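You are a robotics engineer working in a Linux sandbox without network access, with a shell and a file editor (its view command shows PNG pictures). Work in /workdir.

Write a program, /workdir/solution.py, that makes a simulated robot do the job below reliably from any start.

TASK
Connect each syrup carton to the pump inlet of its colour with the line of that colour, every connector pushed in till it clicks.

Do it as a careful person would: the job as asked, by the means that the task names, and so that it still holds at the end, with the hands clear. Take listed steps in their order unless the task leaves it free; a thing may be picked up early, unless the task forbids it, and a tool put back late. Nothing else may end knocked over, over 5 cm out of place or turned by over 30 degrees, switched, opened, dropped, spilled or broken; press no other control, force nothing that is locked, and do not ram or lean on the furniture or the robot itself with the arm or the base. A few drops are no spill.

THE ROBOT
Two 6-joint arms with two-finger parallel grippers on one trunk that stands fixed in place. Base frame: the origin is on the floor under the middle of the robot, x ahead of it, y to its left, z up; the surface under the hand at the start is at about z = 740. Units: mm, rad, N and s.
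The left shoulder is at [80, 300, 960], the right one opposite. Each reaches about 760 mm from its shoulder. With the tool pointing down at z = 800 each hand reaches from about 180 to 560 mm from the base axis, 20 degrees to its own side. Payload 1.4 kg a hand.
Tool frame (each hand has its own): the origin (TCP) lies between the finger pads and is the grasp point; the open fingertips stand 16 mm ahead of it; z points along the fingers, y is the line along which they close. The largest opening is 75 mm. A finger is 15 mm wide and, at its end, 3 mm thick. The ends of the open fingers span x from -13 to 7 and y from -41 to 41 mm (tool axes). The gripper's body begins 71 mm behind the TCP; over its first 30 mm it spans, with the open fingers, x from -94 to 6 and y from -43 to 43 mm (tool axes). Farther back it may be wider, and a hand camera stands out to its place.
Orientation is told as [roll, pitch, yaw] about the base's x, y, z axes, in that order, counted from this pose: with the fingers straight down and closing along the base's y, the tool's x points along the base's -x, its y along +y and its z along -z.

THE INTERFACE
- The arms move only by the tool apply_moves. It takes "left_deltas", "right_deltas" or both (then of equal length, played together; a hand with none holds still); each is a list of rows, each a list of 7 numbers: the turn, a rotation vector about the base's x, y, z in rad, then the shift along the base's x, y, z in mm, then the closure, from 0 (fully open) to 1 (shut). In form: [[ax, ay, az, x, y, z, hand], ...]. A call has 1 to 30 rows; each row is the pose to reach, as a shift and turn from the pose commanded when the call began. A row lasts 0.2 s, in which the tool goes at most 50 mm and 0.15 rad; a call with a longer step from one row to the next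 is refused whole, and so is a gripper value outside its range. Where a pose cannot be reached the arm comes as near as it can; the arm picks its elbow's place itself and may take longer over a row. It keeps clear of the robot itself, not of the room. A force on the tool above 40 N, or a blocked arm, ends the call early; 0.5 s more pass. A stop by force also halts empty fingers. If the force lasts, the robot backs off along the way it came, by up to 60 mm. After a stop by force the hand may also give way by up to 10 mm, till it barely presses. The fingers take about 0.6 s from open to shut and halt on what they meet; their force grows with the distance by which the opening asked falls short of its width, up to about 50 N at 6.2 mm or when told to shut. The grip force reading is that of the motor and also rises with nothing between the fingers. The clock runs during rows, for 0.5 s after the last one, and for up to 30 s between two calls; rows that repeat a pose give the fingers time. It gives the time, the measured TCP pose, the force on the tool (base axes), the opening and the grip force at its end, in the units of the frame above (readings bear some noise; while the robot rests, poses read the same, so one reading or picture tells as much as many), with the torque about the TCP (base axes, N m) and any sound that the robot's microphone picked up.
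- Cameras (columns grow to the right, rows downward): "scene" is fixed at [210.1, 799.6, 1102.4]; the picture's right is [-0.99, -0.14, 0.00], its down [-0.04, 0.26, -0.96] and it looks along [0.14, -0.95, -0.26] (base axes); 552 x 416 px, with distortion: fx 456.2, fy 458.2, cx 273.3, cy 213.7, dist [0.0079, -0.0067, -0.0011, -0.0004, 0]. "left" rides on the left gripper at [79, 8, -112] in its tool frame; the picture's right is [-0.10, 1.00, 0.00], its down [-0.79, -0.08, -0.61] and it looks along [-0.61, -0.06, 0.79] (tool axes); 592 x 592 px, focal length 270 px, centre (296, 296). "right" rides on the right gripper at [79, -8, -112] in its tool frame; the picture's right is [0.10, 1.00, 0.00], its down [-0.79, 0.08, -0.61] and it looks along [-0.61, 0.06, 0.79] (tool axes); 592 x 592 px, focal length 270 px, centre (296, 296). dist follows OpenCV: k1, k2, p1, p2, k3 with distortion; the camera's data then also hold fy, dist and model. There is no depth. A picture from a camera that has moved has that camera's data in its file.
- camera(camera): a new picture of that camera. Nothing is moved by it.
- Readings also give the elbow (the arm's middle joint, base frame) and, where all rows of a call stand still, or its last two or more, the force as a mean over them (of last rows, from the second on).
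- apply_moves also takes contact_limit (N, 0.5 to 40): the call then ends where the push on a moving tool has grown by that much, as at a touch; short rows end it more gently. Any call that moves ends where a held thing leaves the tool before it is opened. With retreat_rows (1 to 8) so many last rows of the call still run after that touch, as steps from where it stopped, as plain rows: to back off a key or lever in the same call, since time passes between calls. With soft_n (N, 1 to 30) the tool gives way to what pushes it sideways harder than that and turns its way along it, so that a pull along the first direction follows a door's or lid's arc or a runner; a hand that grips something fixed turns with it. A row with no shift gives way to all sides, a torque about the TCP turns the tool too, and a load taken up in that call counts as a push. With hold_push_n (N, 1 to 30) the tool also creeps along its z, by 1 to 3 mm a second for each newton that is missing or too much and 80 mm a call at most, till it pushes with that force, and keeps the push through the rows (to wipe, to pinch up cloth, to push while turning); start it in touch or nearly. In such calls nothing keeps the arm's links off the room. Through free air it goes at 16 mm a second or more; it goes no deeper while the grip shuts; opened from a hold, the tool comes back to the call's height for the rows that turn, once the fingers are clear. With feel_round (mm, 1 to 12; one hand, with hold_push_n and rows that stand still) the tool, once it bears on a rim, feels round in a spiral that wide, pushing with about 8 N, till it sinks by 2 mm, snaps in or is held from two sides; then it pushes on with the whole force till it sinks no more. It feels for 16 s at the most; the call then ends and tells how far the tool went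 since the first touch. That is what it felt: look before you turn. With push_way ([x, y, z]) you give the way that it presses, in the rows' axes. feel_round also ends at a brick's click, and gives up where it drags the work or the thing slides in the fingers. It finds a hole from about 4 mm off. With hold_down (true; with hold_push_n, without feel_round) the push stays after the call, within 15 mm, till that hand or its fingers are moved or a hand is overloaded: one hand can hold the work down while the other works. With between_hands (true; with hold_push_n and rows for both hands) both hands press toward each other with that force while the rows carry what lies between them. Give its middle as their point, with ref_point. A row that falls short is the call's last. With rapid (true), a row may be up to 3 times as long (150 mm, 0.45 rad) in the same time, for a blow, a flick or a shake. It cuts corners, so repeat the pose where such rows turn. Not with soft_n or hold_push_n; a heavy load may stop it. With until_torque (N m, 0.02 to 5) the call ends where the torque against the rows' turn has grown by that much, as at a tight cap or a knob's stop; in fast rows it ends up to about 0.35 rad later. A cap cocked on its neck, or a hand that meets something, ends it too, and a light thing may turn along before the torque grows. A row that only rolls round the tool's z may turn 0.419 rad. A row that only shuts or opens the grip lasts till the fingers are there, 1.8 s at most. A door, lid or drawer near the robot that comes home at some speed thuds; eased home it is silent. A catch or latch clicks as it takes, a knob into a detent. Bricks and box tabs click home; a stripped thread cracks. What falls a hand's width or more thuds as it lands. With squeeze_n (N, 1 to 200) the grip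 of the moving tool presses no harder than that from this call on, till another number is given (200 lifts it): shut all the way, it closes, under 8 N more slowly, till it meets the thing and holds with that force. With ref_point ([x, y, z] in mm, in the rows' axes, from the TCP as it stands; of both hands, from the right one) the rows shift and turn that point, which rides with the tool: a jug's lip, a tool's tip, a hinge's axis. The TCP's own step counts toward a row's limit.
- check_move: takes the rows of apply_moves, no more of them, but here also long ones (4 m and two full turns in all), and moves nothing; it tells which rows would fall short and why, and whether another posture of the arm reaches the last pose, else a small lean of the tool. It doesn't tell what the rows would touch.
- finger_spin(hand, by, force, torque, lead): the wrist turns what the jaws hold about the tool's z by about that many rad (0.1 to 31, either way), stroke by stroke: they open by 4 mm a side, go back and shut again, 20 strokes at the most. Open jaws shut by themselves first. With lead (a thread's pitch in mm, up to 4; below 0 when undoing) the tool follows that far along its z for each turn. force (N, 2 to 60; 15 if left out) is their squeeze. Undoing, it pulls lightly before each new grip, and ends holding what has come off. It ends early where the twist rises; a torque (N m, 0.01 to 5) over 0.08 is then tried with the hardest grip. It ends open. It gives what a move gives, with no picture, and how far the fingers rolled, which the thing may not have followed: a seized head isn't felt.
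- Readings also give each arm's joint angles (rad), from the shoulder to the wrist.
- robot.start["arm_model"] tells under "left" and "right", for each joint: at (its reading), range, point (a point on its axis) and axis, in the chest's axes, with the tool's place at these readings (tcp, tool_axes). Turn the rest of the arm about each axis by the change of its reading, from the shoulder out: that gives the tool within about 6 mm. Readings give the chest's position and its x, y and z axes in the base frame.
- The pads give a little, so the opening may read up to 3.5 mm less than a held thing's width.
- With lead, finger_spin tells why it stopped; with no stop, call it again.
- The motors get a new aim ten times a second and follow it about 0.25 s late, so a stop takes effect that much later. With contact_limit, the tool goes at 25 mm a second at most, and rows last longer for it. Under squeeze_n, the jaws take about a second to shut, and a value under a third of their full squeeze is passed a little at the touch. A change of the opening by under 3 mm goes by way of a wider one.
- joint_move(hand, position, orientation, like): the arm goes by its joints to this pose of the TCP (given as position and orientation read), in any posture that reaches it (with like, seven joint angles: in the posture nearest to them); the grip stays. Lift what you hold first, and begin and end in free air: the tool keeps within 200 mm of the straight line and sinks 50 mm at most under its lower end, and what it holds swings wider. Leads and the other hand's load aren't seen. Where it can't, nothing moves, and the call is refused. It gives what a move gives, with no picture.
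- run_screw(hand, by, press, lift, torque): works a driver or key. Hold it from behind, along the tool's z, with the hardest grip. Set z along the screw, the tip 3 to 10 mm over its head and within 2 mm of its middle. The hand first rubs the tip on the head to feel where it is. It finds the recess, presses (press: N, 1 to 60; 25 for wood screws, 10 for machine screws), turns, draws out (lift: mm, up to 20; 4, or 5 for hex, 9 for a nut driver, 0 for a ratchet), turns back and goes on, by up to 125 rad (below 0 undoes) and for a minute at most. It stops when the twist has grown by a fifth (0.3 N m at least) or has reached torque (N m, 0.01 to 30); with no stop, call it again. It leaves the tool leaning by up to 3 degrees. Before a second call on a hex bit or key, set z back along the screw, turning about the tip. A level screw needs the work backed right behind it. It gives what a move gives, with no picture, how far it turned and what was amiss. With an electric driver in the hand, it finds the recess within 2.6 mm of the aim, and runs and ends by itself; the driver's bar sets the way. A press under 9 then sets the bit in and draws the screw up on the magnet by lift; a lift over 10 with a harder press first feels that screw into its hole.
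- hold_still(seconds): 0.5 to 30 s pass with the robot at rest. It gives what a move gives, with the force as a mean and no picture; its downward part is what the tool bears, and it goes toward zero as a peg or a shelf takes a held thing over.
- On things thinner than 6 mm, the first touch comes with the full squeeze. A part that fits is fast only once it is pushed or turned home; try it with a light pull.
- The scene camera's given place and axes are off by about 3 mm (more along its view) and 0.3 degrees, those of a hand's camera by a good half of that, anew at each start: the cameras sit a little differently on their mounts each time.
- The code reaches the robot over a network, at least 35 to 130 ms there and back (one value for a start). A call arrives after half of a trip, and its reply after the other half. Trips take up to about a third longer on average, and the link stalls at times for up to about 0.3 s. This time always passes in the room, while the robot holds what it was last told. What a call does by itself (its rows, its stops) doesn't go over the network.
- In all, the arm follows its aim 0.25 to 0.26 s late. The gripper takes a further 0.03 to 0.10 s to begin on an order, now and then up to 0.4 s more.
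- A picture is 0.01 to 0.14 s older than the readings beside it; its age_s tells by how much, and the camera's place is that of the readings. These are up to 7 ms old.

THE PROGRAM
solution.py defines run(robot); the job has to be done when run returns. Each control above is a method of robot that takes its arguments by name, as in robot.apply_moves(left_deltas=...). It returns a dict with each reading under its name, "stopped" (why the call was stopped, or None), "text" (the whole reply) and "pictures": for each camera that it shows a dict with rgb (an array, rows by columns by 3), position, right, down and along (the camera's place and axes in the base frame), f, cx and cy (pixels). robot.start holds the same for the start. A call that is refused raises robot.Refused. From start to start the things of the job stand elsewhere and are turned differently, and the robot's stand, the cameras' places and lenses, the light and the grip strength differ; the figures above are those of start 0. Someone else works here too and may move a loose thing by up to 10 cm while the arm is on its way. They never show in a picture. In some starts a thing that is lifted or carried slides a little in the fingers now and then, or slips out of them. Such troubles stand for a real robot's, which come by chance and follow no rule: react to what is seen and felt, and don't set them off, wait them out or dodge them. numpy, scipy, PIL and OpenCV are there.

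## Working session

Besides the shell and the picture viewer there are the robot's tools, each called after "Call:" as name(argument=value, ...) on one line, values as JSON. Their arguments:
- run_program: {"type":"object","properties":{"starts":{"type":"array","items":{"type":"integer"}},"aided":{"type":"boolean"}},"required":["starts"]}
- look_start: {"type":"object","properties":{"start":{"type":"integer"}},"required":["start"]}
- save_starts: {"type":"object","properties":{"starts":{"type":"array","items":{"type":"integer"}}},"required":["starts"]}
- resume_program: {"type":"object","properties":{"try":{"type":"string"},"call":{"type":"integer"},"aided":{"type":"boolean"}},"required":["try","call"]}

Start 0 reads:
t: 0.0
left_position: [306.9, 301.5, 1023.8]
left_orientation: [0.011, -0.005, -0.014]
left_contact_force: [-0.1, 0.0, -0.1]
left_ft_torque: [0.03, -0.03, -0.01]
left_opening: 75.1
left_finger_force: 0.0
left_joint angles: [0.002, 0.08, 0.0, 1.569, 1.489, 1.581, -0.012]
left_elbow: [100.9, 299.8, 1222.9]
right_position: [294.3, -155.3, 1027.6]
right_orientation: [0.014, 0.003, 0.014]
right_contact_force: [-0.5, 0.2, 0.0]
right_ft_torque: [0.02, -0.03, 0.0]
right_opening: 75.1
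right_finger_force: 0.0
right_joint angles: [0.475, 0.173, 0.0, 1.449, 1.517, 1.557, 0.461]
right_elbow: [118.0, -269.9, 1219.8]
chest position: [-0.0, 0.1, 960.0]
chest axes: [[1.0, 0.0, 0.0], [0.0, 1.0, 0.0], [0.0, 0.0, 1.0]]
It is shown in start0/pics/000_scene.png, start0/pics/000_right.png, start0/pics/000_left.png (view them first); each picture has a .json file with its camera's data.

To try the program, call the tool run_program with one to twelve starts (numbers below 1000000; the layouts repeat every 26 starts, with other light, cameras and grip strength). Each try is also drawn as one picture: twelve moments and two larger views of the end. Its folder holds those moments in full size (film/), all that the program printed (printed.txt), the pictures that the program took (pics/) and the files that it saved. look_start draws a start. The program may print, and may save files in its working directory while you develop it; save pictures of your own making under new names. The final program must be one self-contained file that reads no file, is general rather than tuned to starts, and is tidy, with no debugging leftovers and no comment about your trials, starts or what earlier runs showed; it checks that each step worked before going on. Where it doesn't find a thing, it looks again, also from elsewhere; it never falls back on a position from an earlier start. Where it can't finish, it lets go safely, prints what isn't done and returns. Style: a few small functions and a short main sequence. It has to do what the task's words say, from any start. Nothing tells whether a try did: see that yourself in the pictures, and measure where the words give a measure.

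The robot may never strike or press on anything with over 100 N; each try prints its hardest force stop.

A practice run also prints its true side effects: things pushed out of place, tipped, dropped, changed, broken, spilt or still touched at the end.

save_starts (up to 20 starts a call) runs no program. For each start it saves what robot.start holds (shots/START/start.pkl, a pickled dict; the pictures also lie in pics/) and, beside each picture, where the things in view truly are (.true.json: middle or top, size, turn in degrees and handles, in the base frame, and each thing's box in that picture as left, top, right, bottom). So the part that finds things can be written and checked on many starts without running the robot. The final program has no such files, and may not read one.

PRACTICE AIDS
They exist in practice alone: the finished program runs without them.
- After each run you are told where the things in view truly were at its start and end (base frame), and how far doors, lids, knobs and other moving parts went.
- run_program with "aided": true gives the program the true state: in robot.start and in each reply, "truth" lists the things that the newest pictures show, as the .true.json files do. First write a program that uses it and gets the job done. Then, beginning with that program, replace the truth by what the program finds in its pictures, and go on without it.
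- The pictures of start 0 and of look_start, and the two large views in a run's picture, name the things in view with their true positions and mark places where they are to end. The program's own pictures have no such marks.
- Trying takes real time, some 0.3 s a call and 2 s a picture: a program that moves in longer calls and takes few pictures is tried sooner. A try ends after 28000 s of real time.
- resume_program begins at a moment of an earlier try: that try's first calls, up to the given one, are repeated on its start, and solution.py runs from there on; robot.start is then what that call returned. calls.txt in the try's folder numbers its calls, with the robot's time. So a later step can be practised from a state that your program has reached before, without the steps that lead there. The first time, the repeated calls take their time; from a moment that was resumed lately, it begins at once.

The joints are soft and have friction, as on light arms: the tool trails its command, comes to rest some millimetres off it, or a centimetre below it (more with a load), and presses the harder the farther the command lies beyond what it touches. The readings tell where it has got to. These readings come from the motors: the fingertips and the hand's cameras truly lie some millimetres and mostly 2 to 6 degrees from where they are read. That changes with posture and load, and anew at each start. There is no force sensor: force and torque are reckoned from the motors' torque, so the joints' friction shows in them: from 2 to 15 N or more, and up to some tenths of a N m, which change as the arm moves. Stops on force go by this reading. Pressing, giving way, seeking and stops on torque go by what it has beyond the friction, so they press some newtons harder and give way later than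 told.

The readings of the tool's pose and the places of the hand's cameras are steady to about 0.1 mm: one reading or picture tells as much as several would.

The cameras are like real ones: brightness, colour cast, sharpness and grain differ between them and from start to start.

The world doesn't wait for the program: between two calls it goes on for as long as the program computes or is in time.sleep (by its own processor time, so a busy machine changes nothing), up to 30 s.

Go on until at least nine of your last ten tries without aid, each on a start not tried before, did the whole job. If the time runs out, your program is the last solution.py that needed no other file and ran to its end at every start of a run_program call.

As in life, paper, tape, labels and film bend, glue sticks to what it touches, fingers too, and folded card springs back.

```bash
cd /workdir; ls -laR . | head -50; cat start0/pics/*.json; nproc; free -g; python3 -c "import cv2, scipy, numpy; print(cv2.__version__, scipy.__version__, numpy.__version__)"; pip list 2>/dev/null
```

```text
.:
total 16
drwxr-xr-x  4 agent agent 4096 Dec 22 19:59 .
drwxr-xr-x 22 root  root  4096 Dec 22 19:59 ..
drwxr-xr-x  2 agent agent 4096 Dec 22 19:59 pics
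drwxr-xr-x  3 agent agent 4096 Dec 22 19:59 start0

./pics:
total 8
drwxr-xr-x 2 agent agent 4096 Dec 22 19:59 .
drwxr-xr-x 4 agent agent 4096 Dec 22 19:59 ..

./start0:
total 12
drwxr-xr-x 3 agent agent 4096 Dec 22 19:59 .
drwxr-xr-x 4 agent agent 4096 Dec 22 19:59 ..
drwxr-xr-x 2 agent agent 4096 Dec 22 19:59 pics

./start0/pics:
total 1176
drwxr-xr-x 2 agent agent   4096 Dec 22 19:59 .
drwxr-xr-x 3 agent agent   4096 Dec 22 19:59 ..
-rw-r--r-- 1 agent agent    194 Jan  1  1970 000_left.json
-rw-r--r-- 1 agent agent 396553 Jan  1  1970 000_left.png
-rw-r--r-- 1 agent agent    195 Jan  1  1970 000_right.json
-rw-r--r-- 1 agent agent 405819 Jan  1  1970 000_right.png
-rw-r--r-- 1 agent agent    275 Jan  1  1970 000_scene.json
-rw-r--r-- 1 agent agent 376489 Jan  1  1970 000_scene.png
{"position": [228.0, 309.7, 1135.2], "right": [0.1108, 0.9938, 0.0093], "down": [0.783, -0.0931, 0.615], "along": [0.6121, -0.0608, -0.7885], "f": 270.1, "cx": 296.0, "cy": 296.0, "age_s": 0.13}{"position": [215.5, -165.8, 1140.3], "right": [-0.1119, 0.9936, 0.0126], "down": [0.7877, 0.081, 0.6108], "along": [0.6059, 0.0783, -0.7917], "f": 270.1, "cx": 296.0, "cy": 296.0, "age_s": 0.13}{"position": [210.1, 799.6, 1102.4], "right": [-0.9899, -0.142, 0.0], "down": [-0.0374, 0.2607, -0.9647], "along": [0.137, -0.9549, -0.2634], "f": 456.2, "cx": 273.3, "cy": 213.7, "fy": 458.2, "dist": [0.0079, -0.0067, -0.0011, -0.0004, 0], "model": "radial", "age_s": 0.131}2
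               total        used        free      shared  buff/cache   available
Mem:               3           0           3           0           0           3
Swap:              0           0           0
4.12.0 1.16.1 2.3.5
```

View /workdir/start0/pics/000_scene.png

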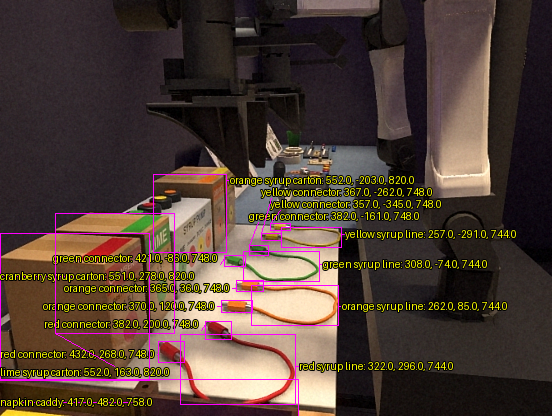

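View /workdir/start0/pics/000_left.png

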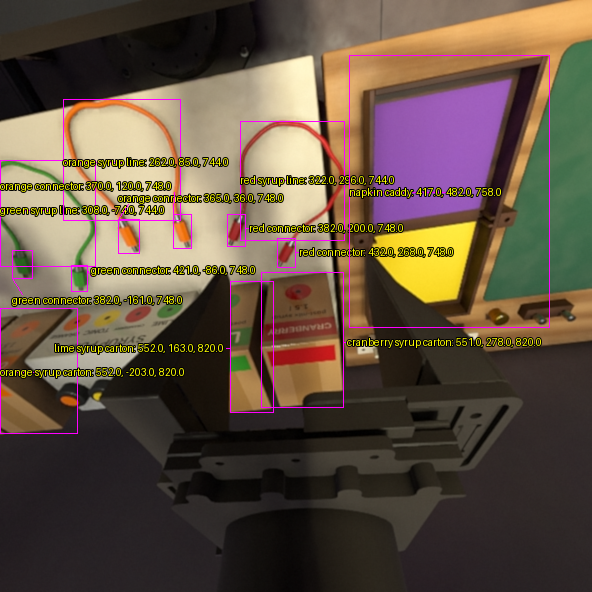

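View /workdir/start0/pics/000_right.png

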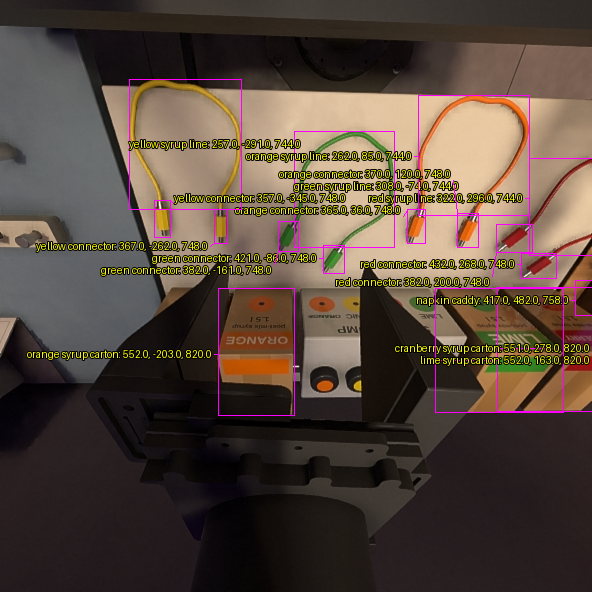

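Call:
save_starts(starts=[0,1,2,3,4,5,6,7,8,9,10,11,12])

```text
shots/0: start.pkl, pics/000_scene.true.json, pics/000_right.true.json, pics/000_left.true.json
shots/1: start.pkl, pics/000_scene.true.json, pics/000_right.true.json, pics/000_left.true.json
shots/2: start.pkl, pics/000_scene.true.json, pics/000_right.true.json, pics/000_left.true.json
shots/3: start.pkl, pics/000_scene.true.json, pics/000_right.true.json, pics/000_left.true.json
shots/4: start.pkl, pics/000_scene.true.json, pics/000_right.true.json, pics/000_left.true.json
shots/5: start.pkl, pics/000_scene.true.json, pics/000_right.true.json, pics/000_left.true.json
shots/6: start.pkl, pics/000_scene.true.json, pics/000_right.true.json, pics/000_left.true.json
shots/7: start.pkl, pics/000_scene.true.json, pics/000_right.true.json, pics/000_left.true.json
shots/8: start.pkl, pics/000_scene.true.json, pics/000_right.true.json, pics/000_left.true.json
shots/9: start.pkl, pics/000_scene.true.json, pics/000_right.true.json, pics/000_left.true.json
shots/10: start.pkl, pics/000_scene.true.json, pics/000_right.true.json, pics/000_left.true.json
shots/11: start.pkl, pics/000_scene.true.json, pics/000_right.true.json, pics/000_left.true.json
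shots/12: start.pkl, pics/000_scene.true.json, pics/000_right.true.json, pics/000_left.true.json
```

Call:
save_starts(starts=[13,14,15,16,17,18,19,20,21,22,23,24,25])

```text
shots/13: start.pkl, pics/000_scene.true.json, pics/000_right.true.json, pics/000_left.true.json
shots/14: start.pkl, pics/000_scene.true.json, pics/000_right.true.json, pics/000_left.true.json
shots/15: start.pkl, pics/000_scene.true.json, pics/000_right.true.json, pics/000_left.true.json
shots/16: start.pkl, pics/000_scene.true.json, pics/000_right.true.json, pics/000_left.true.json
shots/17: start.pkl, pics/000_scene.true.json, pics/000_right.true.json, pics/000_left.true.json
shots/18: start.pkl, pics/000_scene.true.json, pics/000_right.true.json, pics/000_left.true.json
shots/19: start.pkl, pics/000_scene.true.json, pics/000_right.true.json, pics/000_left.true.json
shots/20: start.pkl, pics/000_scene.true.json, pics/000_right.true.json, pics/000_left.true.json
shots/21: start.pkl, pics/000_scene.true.json, pics/000_right.true.json, pics/000_left.true.json
shots/22: start.pkl, pics/000_scene.true.json, pics/000_right.true.json, pics/000_left.true.json
shots/23: start.pkl, pics/000_scene.true.json, pics/000_right.true.json, pics/000_left.true.json
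shots/24: start.pkl, pics/000_scene.true.json, pics/000_right.true.json, pics/000_left.true.json
shots/25: start.pkl, pics/000_scene.true.json, pics/000_right.true.json, pics/000_left.true.json
```

```bash
cd /workdir; ls shots/0 shots/0/pics; cat shots/0/pics/000_right.true.json; echo; python3 -c "
import pickle
d=pickle.load(open('shots/0/start.pkl','rb'))
for k,v in d.items():
    if k=='pictures':
        for c,p in v.items(): print(c,{a:(b.shape if a=='rgb' else b) for a,b in p.items()})
    else: print(k,':',v)
"
```

```text
shots/0:
pics
start.pkl

shots/0/pics:
000_left.json
000_left.png
000_left.true.json
000_right.json
000_right.png
000_right.true.json
000_scene.json
000_scene.png
000_scene.true.json
{"time_s": 0.0, "things": [{"name": "red syrup line", "centre": [322.0, 296.0, 744.0], "corners": [[259.0, 283.0, 743.0], [362.0, 214.0, 748.0], [412.0, 282.0, 748.0], [329.0, 364.0, 743.0]], "top_z": 748.0, "box": [529, 158, 592, 255]}, {"name": "red connector", "centre": [432.0, 268.0, 748.0], "size": [17.0, 17.0, 53.0], "yaw": 54.0, "tilt": 90, "foot_top_z": [740.0, 757.0], "box": [521, 253, 556, 278]}, {"name": "red connector", "centre": [382.0, 200.0, 748.0], "size": [17.0, 17.0, 53.0], "yaw": 54.0, "tilt": 90, "foot_top_z": [740.0, 757.0], "box": [496, 224, 532, 252]}, {"name": "green syrup line", "centre": [308.0, -74.0, 744.0], "corners": [[245.0, -82.0, 743.0], [360.0, -149.0, 748.0], [400.0, -75.0, 748.0], [293.0, -16.0, 743.0]], "top_z": 748.0, "box": [294, 131, 394, 247]}, {"name": "green connector", "centre": [421.0, -86.0, 748.0], "size": [17.0, 17.0, 53.0], "yaw": 62.0, "tilt": 90, "foot_top_z": [740.0, 757.0], "box": [323, 245, 344, 273]}, {"name": "green connector", "centre": [382.0, -161.0, 748.0], "size": [17.0, 17.0, 53.0], "yaw": 62.0, "tilt":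 90, "foot_top_z": [740.0, 757.0], "box": [278, 221, 298, 251]}, {"name": "orange syrup line", "centre": [262.0, 85.0, 744.0], "corners": [[213.0, 39.0, 743.0], [340.0, 38.0, 748.0], [346.0, 121.0, 748.0], [227.0, 141.0, 743.0]], "top_z": 748.0, "box": [418, 95, 529, 215]}, {"name": "orange connector", "centre": [365.0, 36.0, 748.0], "size": [17.0, 17.0, 53.0], "yaw": 86.0, "tilt": 90, "foot_top_z": [740.0, 757.0], "box": [407, 209, 425, 243]}, {"name": "orange connector", "centre": [370.0, 120.0, 748.0], "size": [17.0, 17.0, 53.0], "yaw": 86.0, "tilt": 90, "foot_top_z": [740.0, 757.0], "box": [457, 213, 478, 247]}, {"name": "yellow syrup line", "centre": [257.0, -291.0, 744.0], "corners": [[206.0, -334.0, 743.0], [333.0, -342.0, 748.0], [343.0, -259.0, 748.0], [225.0, -233.0, 743.0]], "top_z": 748.0, "box": [129, 79, 241, 209]}, {"name": "yellow connector", "centre": [357.0, -345.0, 748.0], "size": [17.0, 17.0, 53.0], "yaw": 83.0, "tilt": 90, "foot_top_z": [740.0, 757.0], "box": [154, 200, 170, 237]}, {"name": "yellow connector", "centre": [367.0, -262.0, 748.0], "size": [17.0, 17.0, 53.0], "yaw": 83.0, "tilt": 90, "foot_top_z": [740.0, 757.0], "box": [214, 209, 227, 243]}, {"name": "cranberry syrup carton", "centre": [551.0, 278.0, 820.0], "size": [100.0, 140.0, 160.0], "yaw": -91.0, "tilt": 0, "foot_top_z": [740.0, 900.0], "box": [497, 287, 592, 411]}, {"name": "orange syrup carton", "centre": [552.0, -203.0, 820.0], "size": [100.0, 140.0, 160.0], "yaw": -90.0, "tilt": 0, "foot_top_z": [740.0, 900.0], "box": [218, 288, 294, 415]}, {"name": "napkin caddy", "centre": [417.0, 482.0, 758.0], "size": [222.0, 350.0, 36.0], "yaw": -90.0, "tilt": 0, "foot_top_z": [740.0, 776.0], "box": [575, 280, 592, 315]}, {"name": "lime syrup carton", "centre": [552.0, 163.0, 820.0], "size":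 [100.0, 140.0, 160.0], "yaw": -90.0, "tilt": 0, "foot_top_z": [740.0, 900.0], "box": [435, 288, 563, 412]}]}
stopped : None
text : t: 0.0
left_position: [306.9, 301.5, 1023.8]
left_orientation: [0.011, -0.005, -0.014]
left_contact_force: [-0.1, 0.0, -0.1]
left_ft_torque: [0.03, -0.03, -0.01]
left_opening: 75.1
left_finger_force: 0.0
left_joint angles: [0.002, 0.08, 0.0, 1.569, 1.489, 1.581, -0.012]
left_elbow: [100.9, 299.8, 1222.9]
right_position: [294.3, -155.3, 1027.6]
right_orientation: [0.014, 0.003, 0.014]
right_contact_force: [-0.5, 0.2, 0.0]
right_ft_torque: [0.02, -0.03, 0.0]
right_opening: 75.1
right_finger_force: 0.0
right_joint angles: [0.475, 0.173, 0.0, 1.449, 1.517, 1.557, 0.461]
right_elbow: [118.0, -269.9, 1219.8]
chest position: [-0.0, 0.1, 960.0]
chest axes: [[1.0, 0.0, 0.0], [0.0, 1.0, 0.0], [0.0, 0.0, 1.0]]
t : 0.0
left_position : [306.9, 301.5, 1023.8]
left_orientation : [0.011, -0.005, -0.014]
left_contact_force : [-0.1, 0.0, -0.1]
left_ft_torque : [0.03, -0.03, -0.01]
left_opening : 75.1
left_finger_force : 0.0
left_joint angles : [0.002, 0.08, 0.0, 1.569, 1.489, 1.581, -0.012]
left_elbow : [100.9, 299.8, 1222.9]
right_position : [294.3, -155.3, 1027.6]
right_orientation : [0.014, 0.003, 0.014]
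right_contact_force : [-0.5, 0.2, 0.0]
right_ft_torque : [0.02, -0.03, 0.0]
right_opening : 75.1
right_finger_force : 0.0
right_joint angles : [0.475, 0.173, 0.0, 1.449, 1.517, 1.557, 0.461]
right_elbow : [118.0, -269.9, 1219.8]
chest position : [-0.0, 0.1, 960.0]
chest axes : [[1.0, 0.0, 0.0], [0.0, 1.0, 0.0], [0.0, 0.0, 1.0]]
scene {'position': array([ 210.1,  799.6, 1102.4]), 'right': array([-0.9899, -0.142 ,  0.    ]), 'down': array([-0.0374,  0.2607, -0.9647]), 'along': array([ 0.137 , -0.9549, -0.2634]), 'f': 456.2, 'cx': 273.3, 'cy': 213.7, 'fy': 458.2, 'dist': array([ 0.0079, -0.0067, -0.0011, -0.0004,  0.    ]), 'model': 'radial', 'age_s': 0.131, 'rgb': (416, 552, 3)}
right {'position': array([ 215.5, -165.8, 1140.3]), 'right': array([-0.1119,  0.9936,  0.0126]), 'down': array([0.7877, 0.081 , 0.6108]), 'along': array([ 0.6059,  0.0783, -0.7917]), 'f': 270.1, 'cx': 296.0, 'cy': 296.0, 'age_s': 0.13, 'rgb': (592, 592, 3)}
left {'position': array([ 228. ,  309.7, 1135.2]), 'right': array([0.1108, 0.9938, 0.0093]), 'down': array([ 0.783 , -0.0931,  0.615 ]), 'along': array([ 0.6121, -0.0608, -0.7885]), 'f': 270.1, 'cx': 296.0, 'cy': 296.0, 'age_s': 0.13, 'rgb': (592, 592, 3)}
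arm_model : {'left': {'at': [0.00157, 0.07941, 0.0, 1.56853, 1.48894, 1.5804, -0.01187], 'range': [[-2.58309, 3.01942], [-1.53589, 2.05949], [0.0, 0.0], [0.03491, 3.05433], [-1.53589, 1.53589], [0.03491, 3.10669], [-2.05949, 2.05949]], 'point': [[60.0, 300.0, -40.9], [80.0, 299.9, 0.0], [80.0, 299.9, 0.0], [101.0, 299.9, 263.2], [349.9, 299.5, 304.1], [389.7, 299.5, 230.3], [350.4, 299.9, 194.8]], 'axis': [[0.0, 0.0, -1.0], [0.0015, 1.0, 0.0], [0.0, 0.0, 0.0], [0.0015, 1.0, 0.0], [0.0015, 1.0, 0.0], [1.0, -0.0015, 0.0048], [-0.0048, -0.0096, 0.9999]], 'slides': [False, False, False, False, False, False, False], 'tcp': [307.0, 301.7, 63.6], 'tool_axes': [[-0.9999, 0.0135, -0.0047], [0.0134, 0.9999, 0.0097], [0.0048, 0.0096, -0.9999]]}, 'right': {'at': [0.47473, 0.17296, 0.0, 1.4488, 1.51634, 1.55771, 0.46024], 'range': [[-2.58309, 3.01942], [-1.53589, 2.05949], [0.0, 0.0], [0.03491, 3.05433], [-1.53589, 1.53589], [0.03491, 3.10669], [-2.05949, 2.05949]], 'point': [[60.0, -300.0, -40.9], [77.8, -290.8, 0.0], [77.8, -290.8, 0.0], [118.2, -270.1, 260.1], [338.5, -156.8, 307.5], [373.9, -138.7, 233.7], [338.7, -156.3, 198.2]], 'axis': [[0.0, 0.0, 1.0], [-0.4571, 0.8894, 0.0], [0.0, 0.0, 0.0], [-0.4571, 0.8894, 0.0], [-0.4571, 0.8894, 0.0], [-0.8894, -0.4571, -0.0035], [-0.0029, 0.0133, -0.9999]], 'slides': [False, False, False, False, False, False, False], 'tcp': [294.3, -155.2, 67.4], 'tool_axes': [[-0.9999, -0.0146, 0.0027], [-0.0146, 0.9998, 0.0133], [-0.0029, 0.0133, -0.9999]]}}
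```

```bash
cd /workdir; mkdir -p v; cat > tools_dump.py <<'E'
import pickle, json, numpy as np
from PIL import Image
for s in range(26):
    d=pickle.load(open(f'shots/{s}/start.pkl','rb'))
    T={}
    for c in ['left','right','scene']:
        for t in json.load(open(f'shots/{s}/pics/000_{c}.true.json'))['things']:
            T[(t['name'],tuple(t['centre']))]=t
    print('==',s,'L',d['left_position'],'R',d['right_position'],'chest',d['chest position'], 'scene', d['pictures']['scene']['position'], d['pictures']['left']['f'])
    for k,t in sorted(T.items(),key=lambda kv:kv[1]['centre'][1]):
        if 'line' in t['name']: continue
        print('   ',t['name'],t['centre'],t.get('yaw'), t.get('size') if 'connector' not in t['name'] else '')
E
python3 tools_dump.py | head -230
```

```text
== 0 L [306.9, 301.5, 1023.8] R [294.3, -155.3, 1027.6] chest [-0.0, 0.1, 960.0] scene [ 210.1  799.6 1102.4] 270.1
    yellow connector [357.0, -345.0, 748.0] 83.0 
    yellow connector [367.0, -262.0, 748.0] 83.0 
    orange syrup carton [552.0, -203.0, 820.0] -90.0 [100.0, 140.0, 160.0]
    green connector [382.0, -161.0, 748.0] 62.0 
    green connector [421.0, -86.0, 748.0] 62.0 
    orange connector [365.0, 36.0, 748.0] 86.0 
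    orange connector [370.0, 120.0, 748.0] 86.0 
    lime syrup carton [552.0, 163.0, 820.0] -90.0 [100.0, 140.0, 160.0]
    red connector [382.0, 200.0, 748.0] 54.0 
    red connector [432.0, 268.0, 748.0] 54.0 
    cranberry syrup carton [551.0, 278.0, 820.0] -91.0 [100.0, 140.0, 160.0]
    napkin caddy [417.0, 482.0, 758.0] -90.0 [222.0, 350.0, 36.0]
== 1 L [307.3, 300.1, 1029.3] R [290.6, -169.5, 1032.4] chest [0.1, -0.1, 960.0] scene [ 237.1  784.6 1174.4] 270.1
    yellow connector [384.0, -310.0, 748.0] 62.0 
    yellow connector [424.0, -236.0, 748.0] 62.0 
    orange syrup carton [602.0, -203.0, 820.0] -90.0 [100.0, 140.0, 160.0]
    green connector [421.0, -96.0, 748.0] 85.0 
    green connector [428.0, -12.0, 748.0] 85.0 
    orange connector [483.0, 46.0, 748.0] 122.0 
    orange connector [439.0, 117.0, 748.0] 121.0 
    lime syrup carton [586.0, 150.0, 820.0] -88.0 [100.0, 140.0, 160.0]
    red connector [386.0, 178.0, 748.0] 129.0 
    red connector [333.0, 244.0, 748.0] 129.0 
    cranberry syrup carton [596.0, 288.0, 820.0] -87.0 [100.0, 140.0, 160.0]
    napkin caddy [467.0, 482.0, 758.0] -90.0 [222.0, 350.0, 36.0]
== 2 L [307.6, 300.6, 1027.9] R [300.6, -159.1, 1032.1] chest [-0.1, 0.1, 960.0] scene [  296.7 -1358.2  1832.6] 270.1
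    yellow connector [356.0, -312.0, 748.0] 123.0 
    yellow connector [309.0, -242.0, 748.0] 123.0 
    orange syrup carton [552.0, -203.0, 820.0] -90.0 [100.0, 140.0, 160.0]
    green connector [379.0, -196.0, 748.0] 72.0 
    green connector [410.0, -112.0, 749.0] 75.0 
    orange connector [397.0, -9.0, 748.0] 114.0 
    orange connector [368.0, 65.0, 748.0] 113.0 
    red connector [428.0, 155.0, 748.0] 98.0 
    lime syrup carton [552.0, 163.0, 820.0] -90.0 [100.0, 140.0, 160.0]
    red connector [416.0, 238.0, 748.0] 98.0 
    cranberry syrup carton [552.0, 275.0, 820.0] -90.0 [100.0, 140.0, 160.0]
    napkin caddy [417.0, 482.0, 758.0] -90.0 [222.0, 350.0, 36.0]
== 3 L [257.7, 84.7, 1027.3] R [299.6, -146.4, 1026.6] chest [-0.0, 0.0, 960.0] scene [ 151.2  752.7 1194.4] 270.1
    tonic syrup carton [602.0, -315.0, 820.0] -90.0 [100.0, 140.0, 160.0]
    yellow connector [407.0, -307.0, 748.0] 116.0 
    yellow connector [370.0, -232.0, 748.0] 116.0 
    orange syrup carton [584.0, -195.0, 820.0] -87.0 [100.0, 140.0, 160.0]
    green connector [470.0, -94.0, 748.0] 104.0 
    green connector [450.0, -12.0, 748.0] 104.0 
    orange connector [412.0, 52.0, 748.0] 80.0 
    orange connector [401.0, 115.0, 749.0] 68.0 
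    lime syrup carton [593.0, 150.0, 820.0] -89.0 [100.0, 140.0, 160.0]
    red connector [401.0, 188.0, 748.0] 91.0 
    red connector [428.0, 268.0, 748.0] 91.0 
    cranberry syrup carton [588.0, 281.0, 820.0] -90.0 [100.0, 140.0, 160.0]
== 4 L [271.6, 452.4, 1024.8] R [253.2, -471.2, 1023.8] chest [-0.1, -0.0, 960.0] scene [ 147.9  100.1 1854.1] 270.1
    valve sleeve [322.0, -632.0, 760.0] 90.0 [20.0, 20.0, 40.0]
    valve sleeve [322.0, -577.0, 760.0] 90.0 [20.0, 20.0, 40.0]
    valve sleeve [322.0, -522.0, 760.0] 90.0 [20.0, 20.0, 40.0]
    valve piston [427.0, -522.0, 768.0] 90.0 [17.0, 17.0, 48.0]
    yellow connector [406.0, -344.0, 748.0] 73.0 
    yellow connector [430.0, -264.0, 748.0] 73.0 
    green connector [411.0, -170.0, 748.0] 77.0 
    green connector [430.0, -88.0, 748.0] 77.0 
    orange connector [436.0, 28.0, 748.0] 100.0 
    orange connector [422.0, 110.0, 748.0] 100.0 
    red connector [450.0, 177.0, 748.0] 98.0 
    red connector [439.0, 260.0, 748.0] 98.0 
== 5 L [255.3, 90.4, 1027.5] R [292.2, -160.8, 1027.3] chest [-0.1, -0.1, 959.9] scene [ 574.   -26.7 1789.8] 270.1
    yellow connector [436.0, -323.0, 748.0] 93.0 
    tonic syrup carton [602.0, -315.0, 820.0] -90.0 [100.0, 140.0, 160.0]
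    yellow connector [432.0, -239.0, 748.0] 93.0 
    orange syrup carton [602.0, -203.0, 820.0] -90.0 [100.0, 140.0, 160.0]
    green connector [441.0, -191.0, 748.0] 77.0 
    green connector [460.0, -109.0, 748.0] 77.0 
    orange connector [459.0, 1.0, 748.0] 99.0 
    orange connector [446.0, 84.0, 748.0] 99.0 
    lime syrup carton [602.0, 163.0, 820.0] -90.0 [100.0, 140.0, 160.0]
    red connector [372.0, 175.0, 748.0] 123.0 
    red connector [326.0, 246.0, 748.0] 123.0 
    cranberry syrup carton [602.0, 275.0, 820.0] -90.0 [100.0, 140.0, 160.0]
== 6 L [249.3, 116.2, 1028.6] R [253.0, -471.9, 1024.1] chest [0.1, -0.2, 959.9] scene [ 331.6 -407.6 1788.6] 270.1
    valve sleeve [322.0, -632.0, 760.0] 90.0 [20.0, 20.0, 40.0]
    valve sleeve [322.0, -577.0, 760.0] 90.0 [20.0, 20.0, 40.0]
    valve sleeve [322.0, -522.0, 760.0] 90.0 [20.0, 20.0, 40.0]
    valve piston [427.0, -522.0, 768.0] 90.0 [17.0, 17.0, 48.0]
    yellow connector [469.0, -277.0, 748.0] 101.0 
    yellow connector [454.0, -194.0, 748.0] 101.0 
    green connector [385.0, -98.0, 748.0] 78.0 
    green connector [403.0, -15.0, 748.0] 78.0 
    orange connector [432.0, 88.0, 748.0] 69.0 
    orange connector [463.0, 166.0, 748.0] 68.0 
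    red connector [373.0, 191.0, 749.0] 114.0 
    red connector [336.0, 260.0, 748.0] 112.0 
== 7 L [256.2, 88.1, 1028.0] R [290.9, -162.7, 1027.6] chest [-0.0, -0.1, 960.1] scene [ 532.  454. 1647.] 270.1
    tonic syrup carton [602.0, -315.0, 820.0] -90.0 [100.0, 140.0, 160.0]
    yellow connector [353.0, -285.0, 748.0] 64.0 
    yellow connector [394.0, -216.0, 749.0] 62.0 
    orange syrup carton [602.0, -203.0, 820.0] -90.0 [100.0, 140.0, 160.0]
    green connector [427.0, -146.0, 748.0] 106.0 
    green connector [407.0, -71.0, 748.0] 104.0 
    orange connector [463.0, 24.0, 748.0] 76.0 
    orange connector [484.0, 106.0, 748.0] 75.0 
    lime syrup carton [602.0, 163.0, 820.0] -90.0 [100.0, 140.0, 160.0]
    red connector [347.0, 165.0, 748.0] 67.0 
    red connector [380.0, 242.0, 748.0] 67.0 
    cranberry syrup carton [602.0, 275.0, 820.0] -90.0 [100.0, 140.0, 160.0]
== 8 L [249.4, 476.4, 1024.7] R [396.8, -305.6, 882.5] chest [0.0, -0.0, 959.9] scene [  -2.  -706.3 1123.2] 270.1
    valve piston [427.0, -527.0, 768.0] 90.0 [17.0, 17.0, 48.0]
    valve piston [427.0, -472.0, 768.0] 90.0 [17.0, 17.0, 48.0]
    valve sleeve [322.0, -472.0, 760.0] 90.0 [20.0, 20.0, 40.0]
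    tonic syrup carton [602.0, -265.0, 820.0] -90.0 [100.0, 140.0, 160.0]
    yellow connector [459.0, -221.0, 748.0] 127.0 
    yellow connector [409.0, -154.0, 748.0] 127.0 
    green connector [442.0, -72.0, 748.0] 91.0 
    green connector [431.0, 19.0, 749.0] 94.0 
    orange connector [444.0, 68.0, 748.0] 108.0 
    orange connector [420.0, 156.0, 748.0] 112.0 
    red connector [444.0, 227.0, 748.0] 96.0 
    red connector [435.0, 310.0, 748.0] 96.0 
== 9 L [306.4, 296.3, 1023.6] R [311.5, -243.2, 1027.6] chest [-0.0, -0.1, 959.8] scene [ 194.9    8.8 1807. ] 270.1
    yellow connector [345.0, -392.0, 748.0] 75.0 
    tonic syrup carton [552.0, -365.0, 820.0] -90.0 [100.0, 140.0, 160.0]
    yellow connector [367.0, -310.0, 748.0] 75.0 
    orange syrup carton [538.0, -246.0, 820.0] -86.0 [100.0, 140.0, 160.0]
    green connector [402.0, -226.0, 748.0] 74.0 
    green connector [417.0, -141.0, 749.0] 73.0 
    orange connector [450.0, -69.0, 748.0] 112.0 
    orange connector [421.0, 9.0, 748.0] 112.0 
    red connector [339.0, 34.0, 748.0] 102.0 
    red connector [322.0, 117.0, 748.0] 102.0 
    cranberry syrup carton [539.0, 231.0, 820.0] -86.0 [100.0, 140.0, 160.0]
    napkin caddy [417.0, 432.0, 758.0] -90.0 [222.0, 350.0, 36.0]
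== 10 L [287.5, 168.3, 1029.4] R [392.3, -300.0, 883.5] chest [-0.1, -0.3, 960.1] scene [ 528.5  276.5 1780.1] 270.1
    valve piston [427.0, -477.0, 768.0] 90.0 [17.0, 17.0, 48.0]
    valve piston [427.0, -422.0, 768.0] 90.0 [17.0, 17.0, 48.0]
    valve sleeve [322.0, -422.0, 760.0] 90.0 [20.0, 20.0, 40.0]
    tonic syrup carton [584.0, -212.0, 820.0] -90.0 [100.0, 140.0, 160.0]
    yellow connector [428.0, -199.0, 748.0] 126.0 
    yellow connector [379.0, -131.0, 748.0] 126.0 
    green connector [475.0, 6.0, 748.0] 105.0 
    green connector [450.0, 87.0, 748.0] 105.0 
    orange connector [442.0, 124.0, 750.0] 101.0 
    orange connector [425.0, 218.0, 748.0] 105.0 
    red connector [442.0, 318.0, 748.0] 59.0 
    red connector [485.0, 390.0, 748.0] 59.0 
== 11 L [314.3, 300.6, 1029.3] R [293.7, -168.0, 1032.6] chest [-0.1, -0.0, 960.1] scene [ 530.7   47.1 1802.2] 270.1
    yellow connector [471.0, -317.0, 748.0] 108.0 
    orange syrup carton [600.0, -246.0, 820.0] -93.0 [100.0, 140.0, 160.0]
    yellow connector [445.0, -237.0, 748.0] 108.0 
    green connector [418.0, -157.0, 748.0] 109.0 
    green connector [390.0, -78.0, 748.0] 109.0 
    orange connector [450.0, 8.0, 748.0] 105.0 
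    orange connector [428.0, 89.0, 748.0] 105.0 
    lime syrup carton [602.0, 113.0, 820.0] -90.0 [100.0, 140.0, 160.0]
    red connector [450.0, 137.0, 748.0] 82.0 
    red connector [461.0, 220.0, 748.0] 82.0 
    cranberry syrup carton [602.0, 225.0, 820.0] -90.0 [100.0, 140.0, 160.0]
    napkin caddy [467.0, 432.0, 758.0] -90.0 [222.0, 350.0, 36.0]
== 12 L [270.3, 452.3, 1023.9] R [297.8, -152.4, 1027.6] chest [-0.0, 0.1, 960.0] scene [-100.8  829.8 1166.2] 270.1
    tonic syrup carton [602.0, -315.0, 820.0] -90.0 [100.0, 140.0, 160.0]
    yellow connector [431.0, -276.0, 748.0] 84.0 
    orange syrup carton [602.0, -203.0, 820.0] -90.0 [100.0, 140.0, 160.0]
    yellow connector [440.0, -192.0, 748.0] 84.0 
    green connector [452.0, -104.0, 748.0] 80.0 
    green connector [461.0, -24.0, 748.0] 77.0 
    orange connector [449.0, 45.0, 749.0] 93.0 
    orange connector [463.0, 109.0, 748.0] 88.0 
    red connector [448.0, 173.0, 749.0] 129.0 
    red connector [401.0, 228.0, 748.0] 123.0 
    cranberry syrup carton [602.0, 275.0, 820.0] -90.0 [100.0, 140.0, 160.0]
    napkin caddy [467.0, 482.0, 758.0] -90.0 [222.0, 350.0, 36.0]
== 13 L [306.0, 248.2, 1028.0] R [397.1, -302.4, 882.4] chest [-0.3, 0.2, 960.1] scene [ -16.   742.2 1292. ] 270.1
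    valve piston [427.0, -477.0, 768.0] 90.0 [17.0, 17.0, 48.0]
    valve piston [427.0, -422.0, 768.0] 90.0 [17.0, 17.0, 48.0]
    valve sleeve [322.0, -422.0, 760.0] 90.0 [20.0, 20.0, 40.0]
    yellow connector [387.0, -226.0, 748.0] 81.0 
    tonic syrup carton [593.0, -223.0, 820.0] -95.0 [100.0, 140.0, 160.0]
    yellow connector [400.0, -143.0, 748.0] 81.0 
    green connector [472.0, -32.0, 748.0] 102.0 
    green connector [455.0, 50.0, 748.0] 102.0 
    orange connector [424.0, 132.0, 748.0] 84.0 
    orange connector [433.0, 215.0, 748.0] 84.0 
    red connector [440.0, 324.0, 748.0] 85.0 
    red connector [448.0, 407.0, 748.0] 84.0 
== 14 L [278.4, 188.3, 1027.7] R [396.3, -301.0, 882.3] chest [-0.0, -0.1, 960.1] scene [ 135.4  821.4 1142.4] 270.1
    valve piston [377.0, -472.0, 768.0] 90.0 [17.0, 17.0, 48.0]
    valve sleeve [272.0, -472.0, 760.0] 90.0 [20.0, 20.0, 40.0]
    tonic syrup carton [552.0, -265.0, 820.0] -90.0 [100.0, 140.0, 160.0]
    yellow connector [340.0, -251.0, 748.0] 118.0 
    yellow connector [300.0, -177.0, 748.0] 118.0 
    orange syrup carton [545.0, -144.0, 820.0] -94.0 [100.0, 140.0, 160.0]
    green connector [372.0, -102.0, 748.0] 106.0 
    green connector [349.0, -21.0, 748.0] 106.0 
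    orange connector [387.0, 87.0, 748.0] 110.0 
    orange connector [359.0, 166.0, 748.0] 110.0 
    red connector [368.0, 233.0, 748.0] 107.0 
    red connector [344.0, 313.0, 748.0] 107.0 
== 15 L [249.8, 109.2, 1029.2] R [297.4, -161.2, 1032.8] chest [0.0, 0.1, 960.1] scene [ 476.5 -241.9 1759.8] 270.1
    tonic syrup carton [602.0, -315.0, 820.0] -90.0 [100.0, 140.0, 160.0]
    yellow connector [377.0, -294.0, 748.0] 107.0 
    yellow connector [352.0, -214.0, 748.0] 107.0 
    orange syrup carton [602.0, -203.0, 820.0] -90.0 [100.0, 140.0, 160.0]
    green connector [484.0, -158.0, 748.0] 113.0 
    green connector [451.0, -81.0, 748.0] 113.0 
    orange connector [443.0, 61.0, 748.0] 97.0 
    red connector [359.0, 85.0, 748.0] 83.0 
    orange connector [431.0, 139.0, 748.0] 94.0 
    lime syrup carton [594.0, 150.0, 820.0] -91.0 [100.0, 140.0, 160.0]
    red connector [363.0, 175.0, 748.0] 86.0 
    cranberry syrup carton [591.0, 281.0, 820.0] -92.0 [100.0, 140.0, 160.0]
== 16 L [259.1, 90.9, 1026.9] R [293.9, -169.6, 1031.8] chest [-0.1, -0.1, 960.0] scene [  21.7 -763.6 1089.9] 270.1
    tonic syrup carton [602.0, -315.0, 820.0] -90.0 [100.0, 140.0, 160.0]
    yellow connector [430.0, -290.0, 748.0] 87.0 
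    yellow connector [434.0, -206.0, 748.0] 87.0 
    orange syrup carton [602.0, -203.0, 820.0] -90.0 [100.0, 140.0, 160.0]
    green connector [448.0, -96.0, 748.0] 92.0 
    green connector [445.0, -12.0, 748.0] 92.0 
    orange connector [447.0, 46.0, 748.0] 91.0 
    orange connector [441.0, 130.0, 748.0] 91.0 
    lime syrup carton [583.0, 158.0, 820.0] -93.0 [100.0, 140.0, 160.0]
    red connector [357.0, 194.0, 749.0] 115.0 
    red connector [330.0, 259.0, 748.0] 113.0 
    cranberry syrup carton [602.0, 275.0, 820.0] -90.0 [100.0, 140.0, 160.0]
== 17 L [306.1, 296.9, 1025.2] R [318.5, -233.3, 1027.9] chest [-0.0, -0.0, 960.1] scene [ 120.9  216.3 2089.9] 270.1
    tonic syrup carton [596.0, -371.0, 820.0] -92.0 [100.0, 140.0, 160.0]
    yellow connector [400.0, -356.0, 748.0] 87.0 
    yellow connector [405.0, -272.0, 748.0] 86.0 
    orange syrup carton [592.0, -246.0, 820.0] -91.0 [100.0, 140.0, 160.0]
    green connector [447.0, -193.0, 748.0] 74.0 
    green connector [470.0, -113.0, 748.0] 74.0 
    orange connector [442.0, -57.0, 748.0] 71.0 
    orange connector [472.0, 21.0, 748.0] 68.0 Exception ignored on flushing sys.stdout:
BrokenPipeError: [Errno 32] Broken pipe
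```

```bash
cd /workdir; python3 -c "
import pickle, numpy as np
from PIL import Image
for s in [0]:
    d=pickle.load(open(f'shots/{s}/start.pkl','rb'))
    im=Image.fromarray(d['pictures']['right']['rgb']).crop((100,60,592,430)).resize((492*3,370*3),Image.BICUBIC); im.save('v/a.png')
    im=Image.fromarray(d['pictures']['scene']['rgb']).crop((0,140,380,416)).resize((380*4,276*4),Image.BICUBIC); im.save('v/b.png')
"
```

```text
(no output)
```

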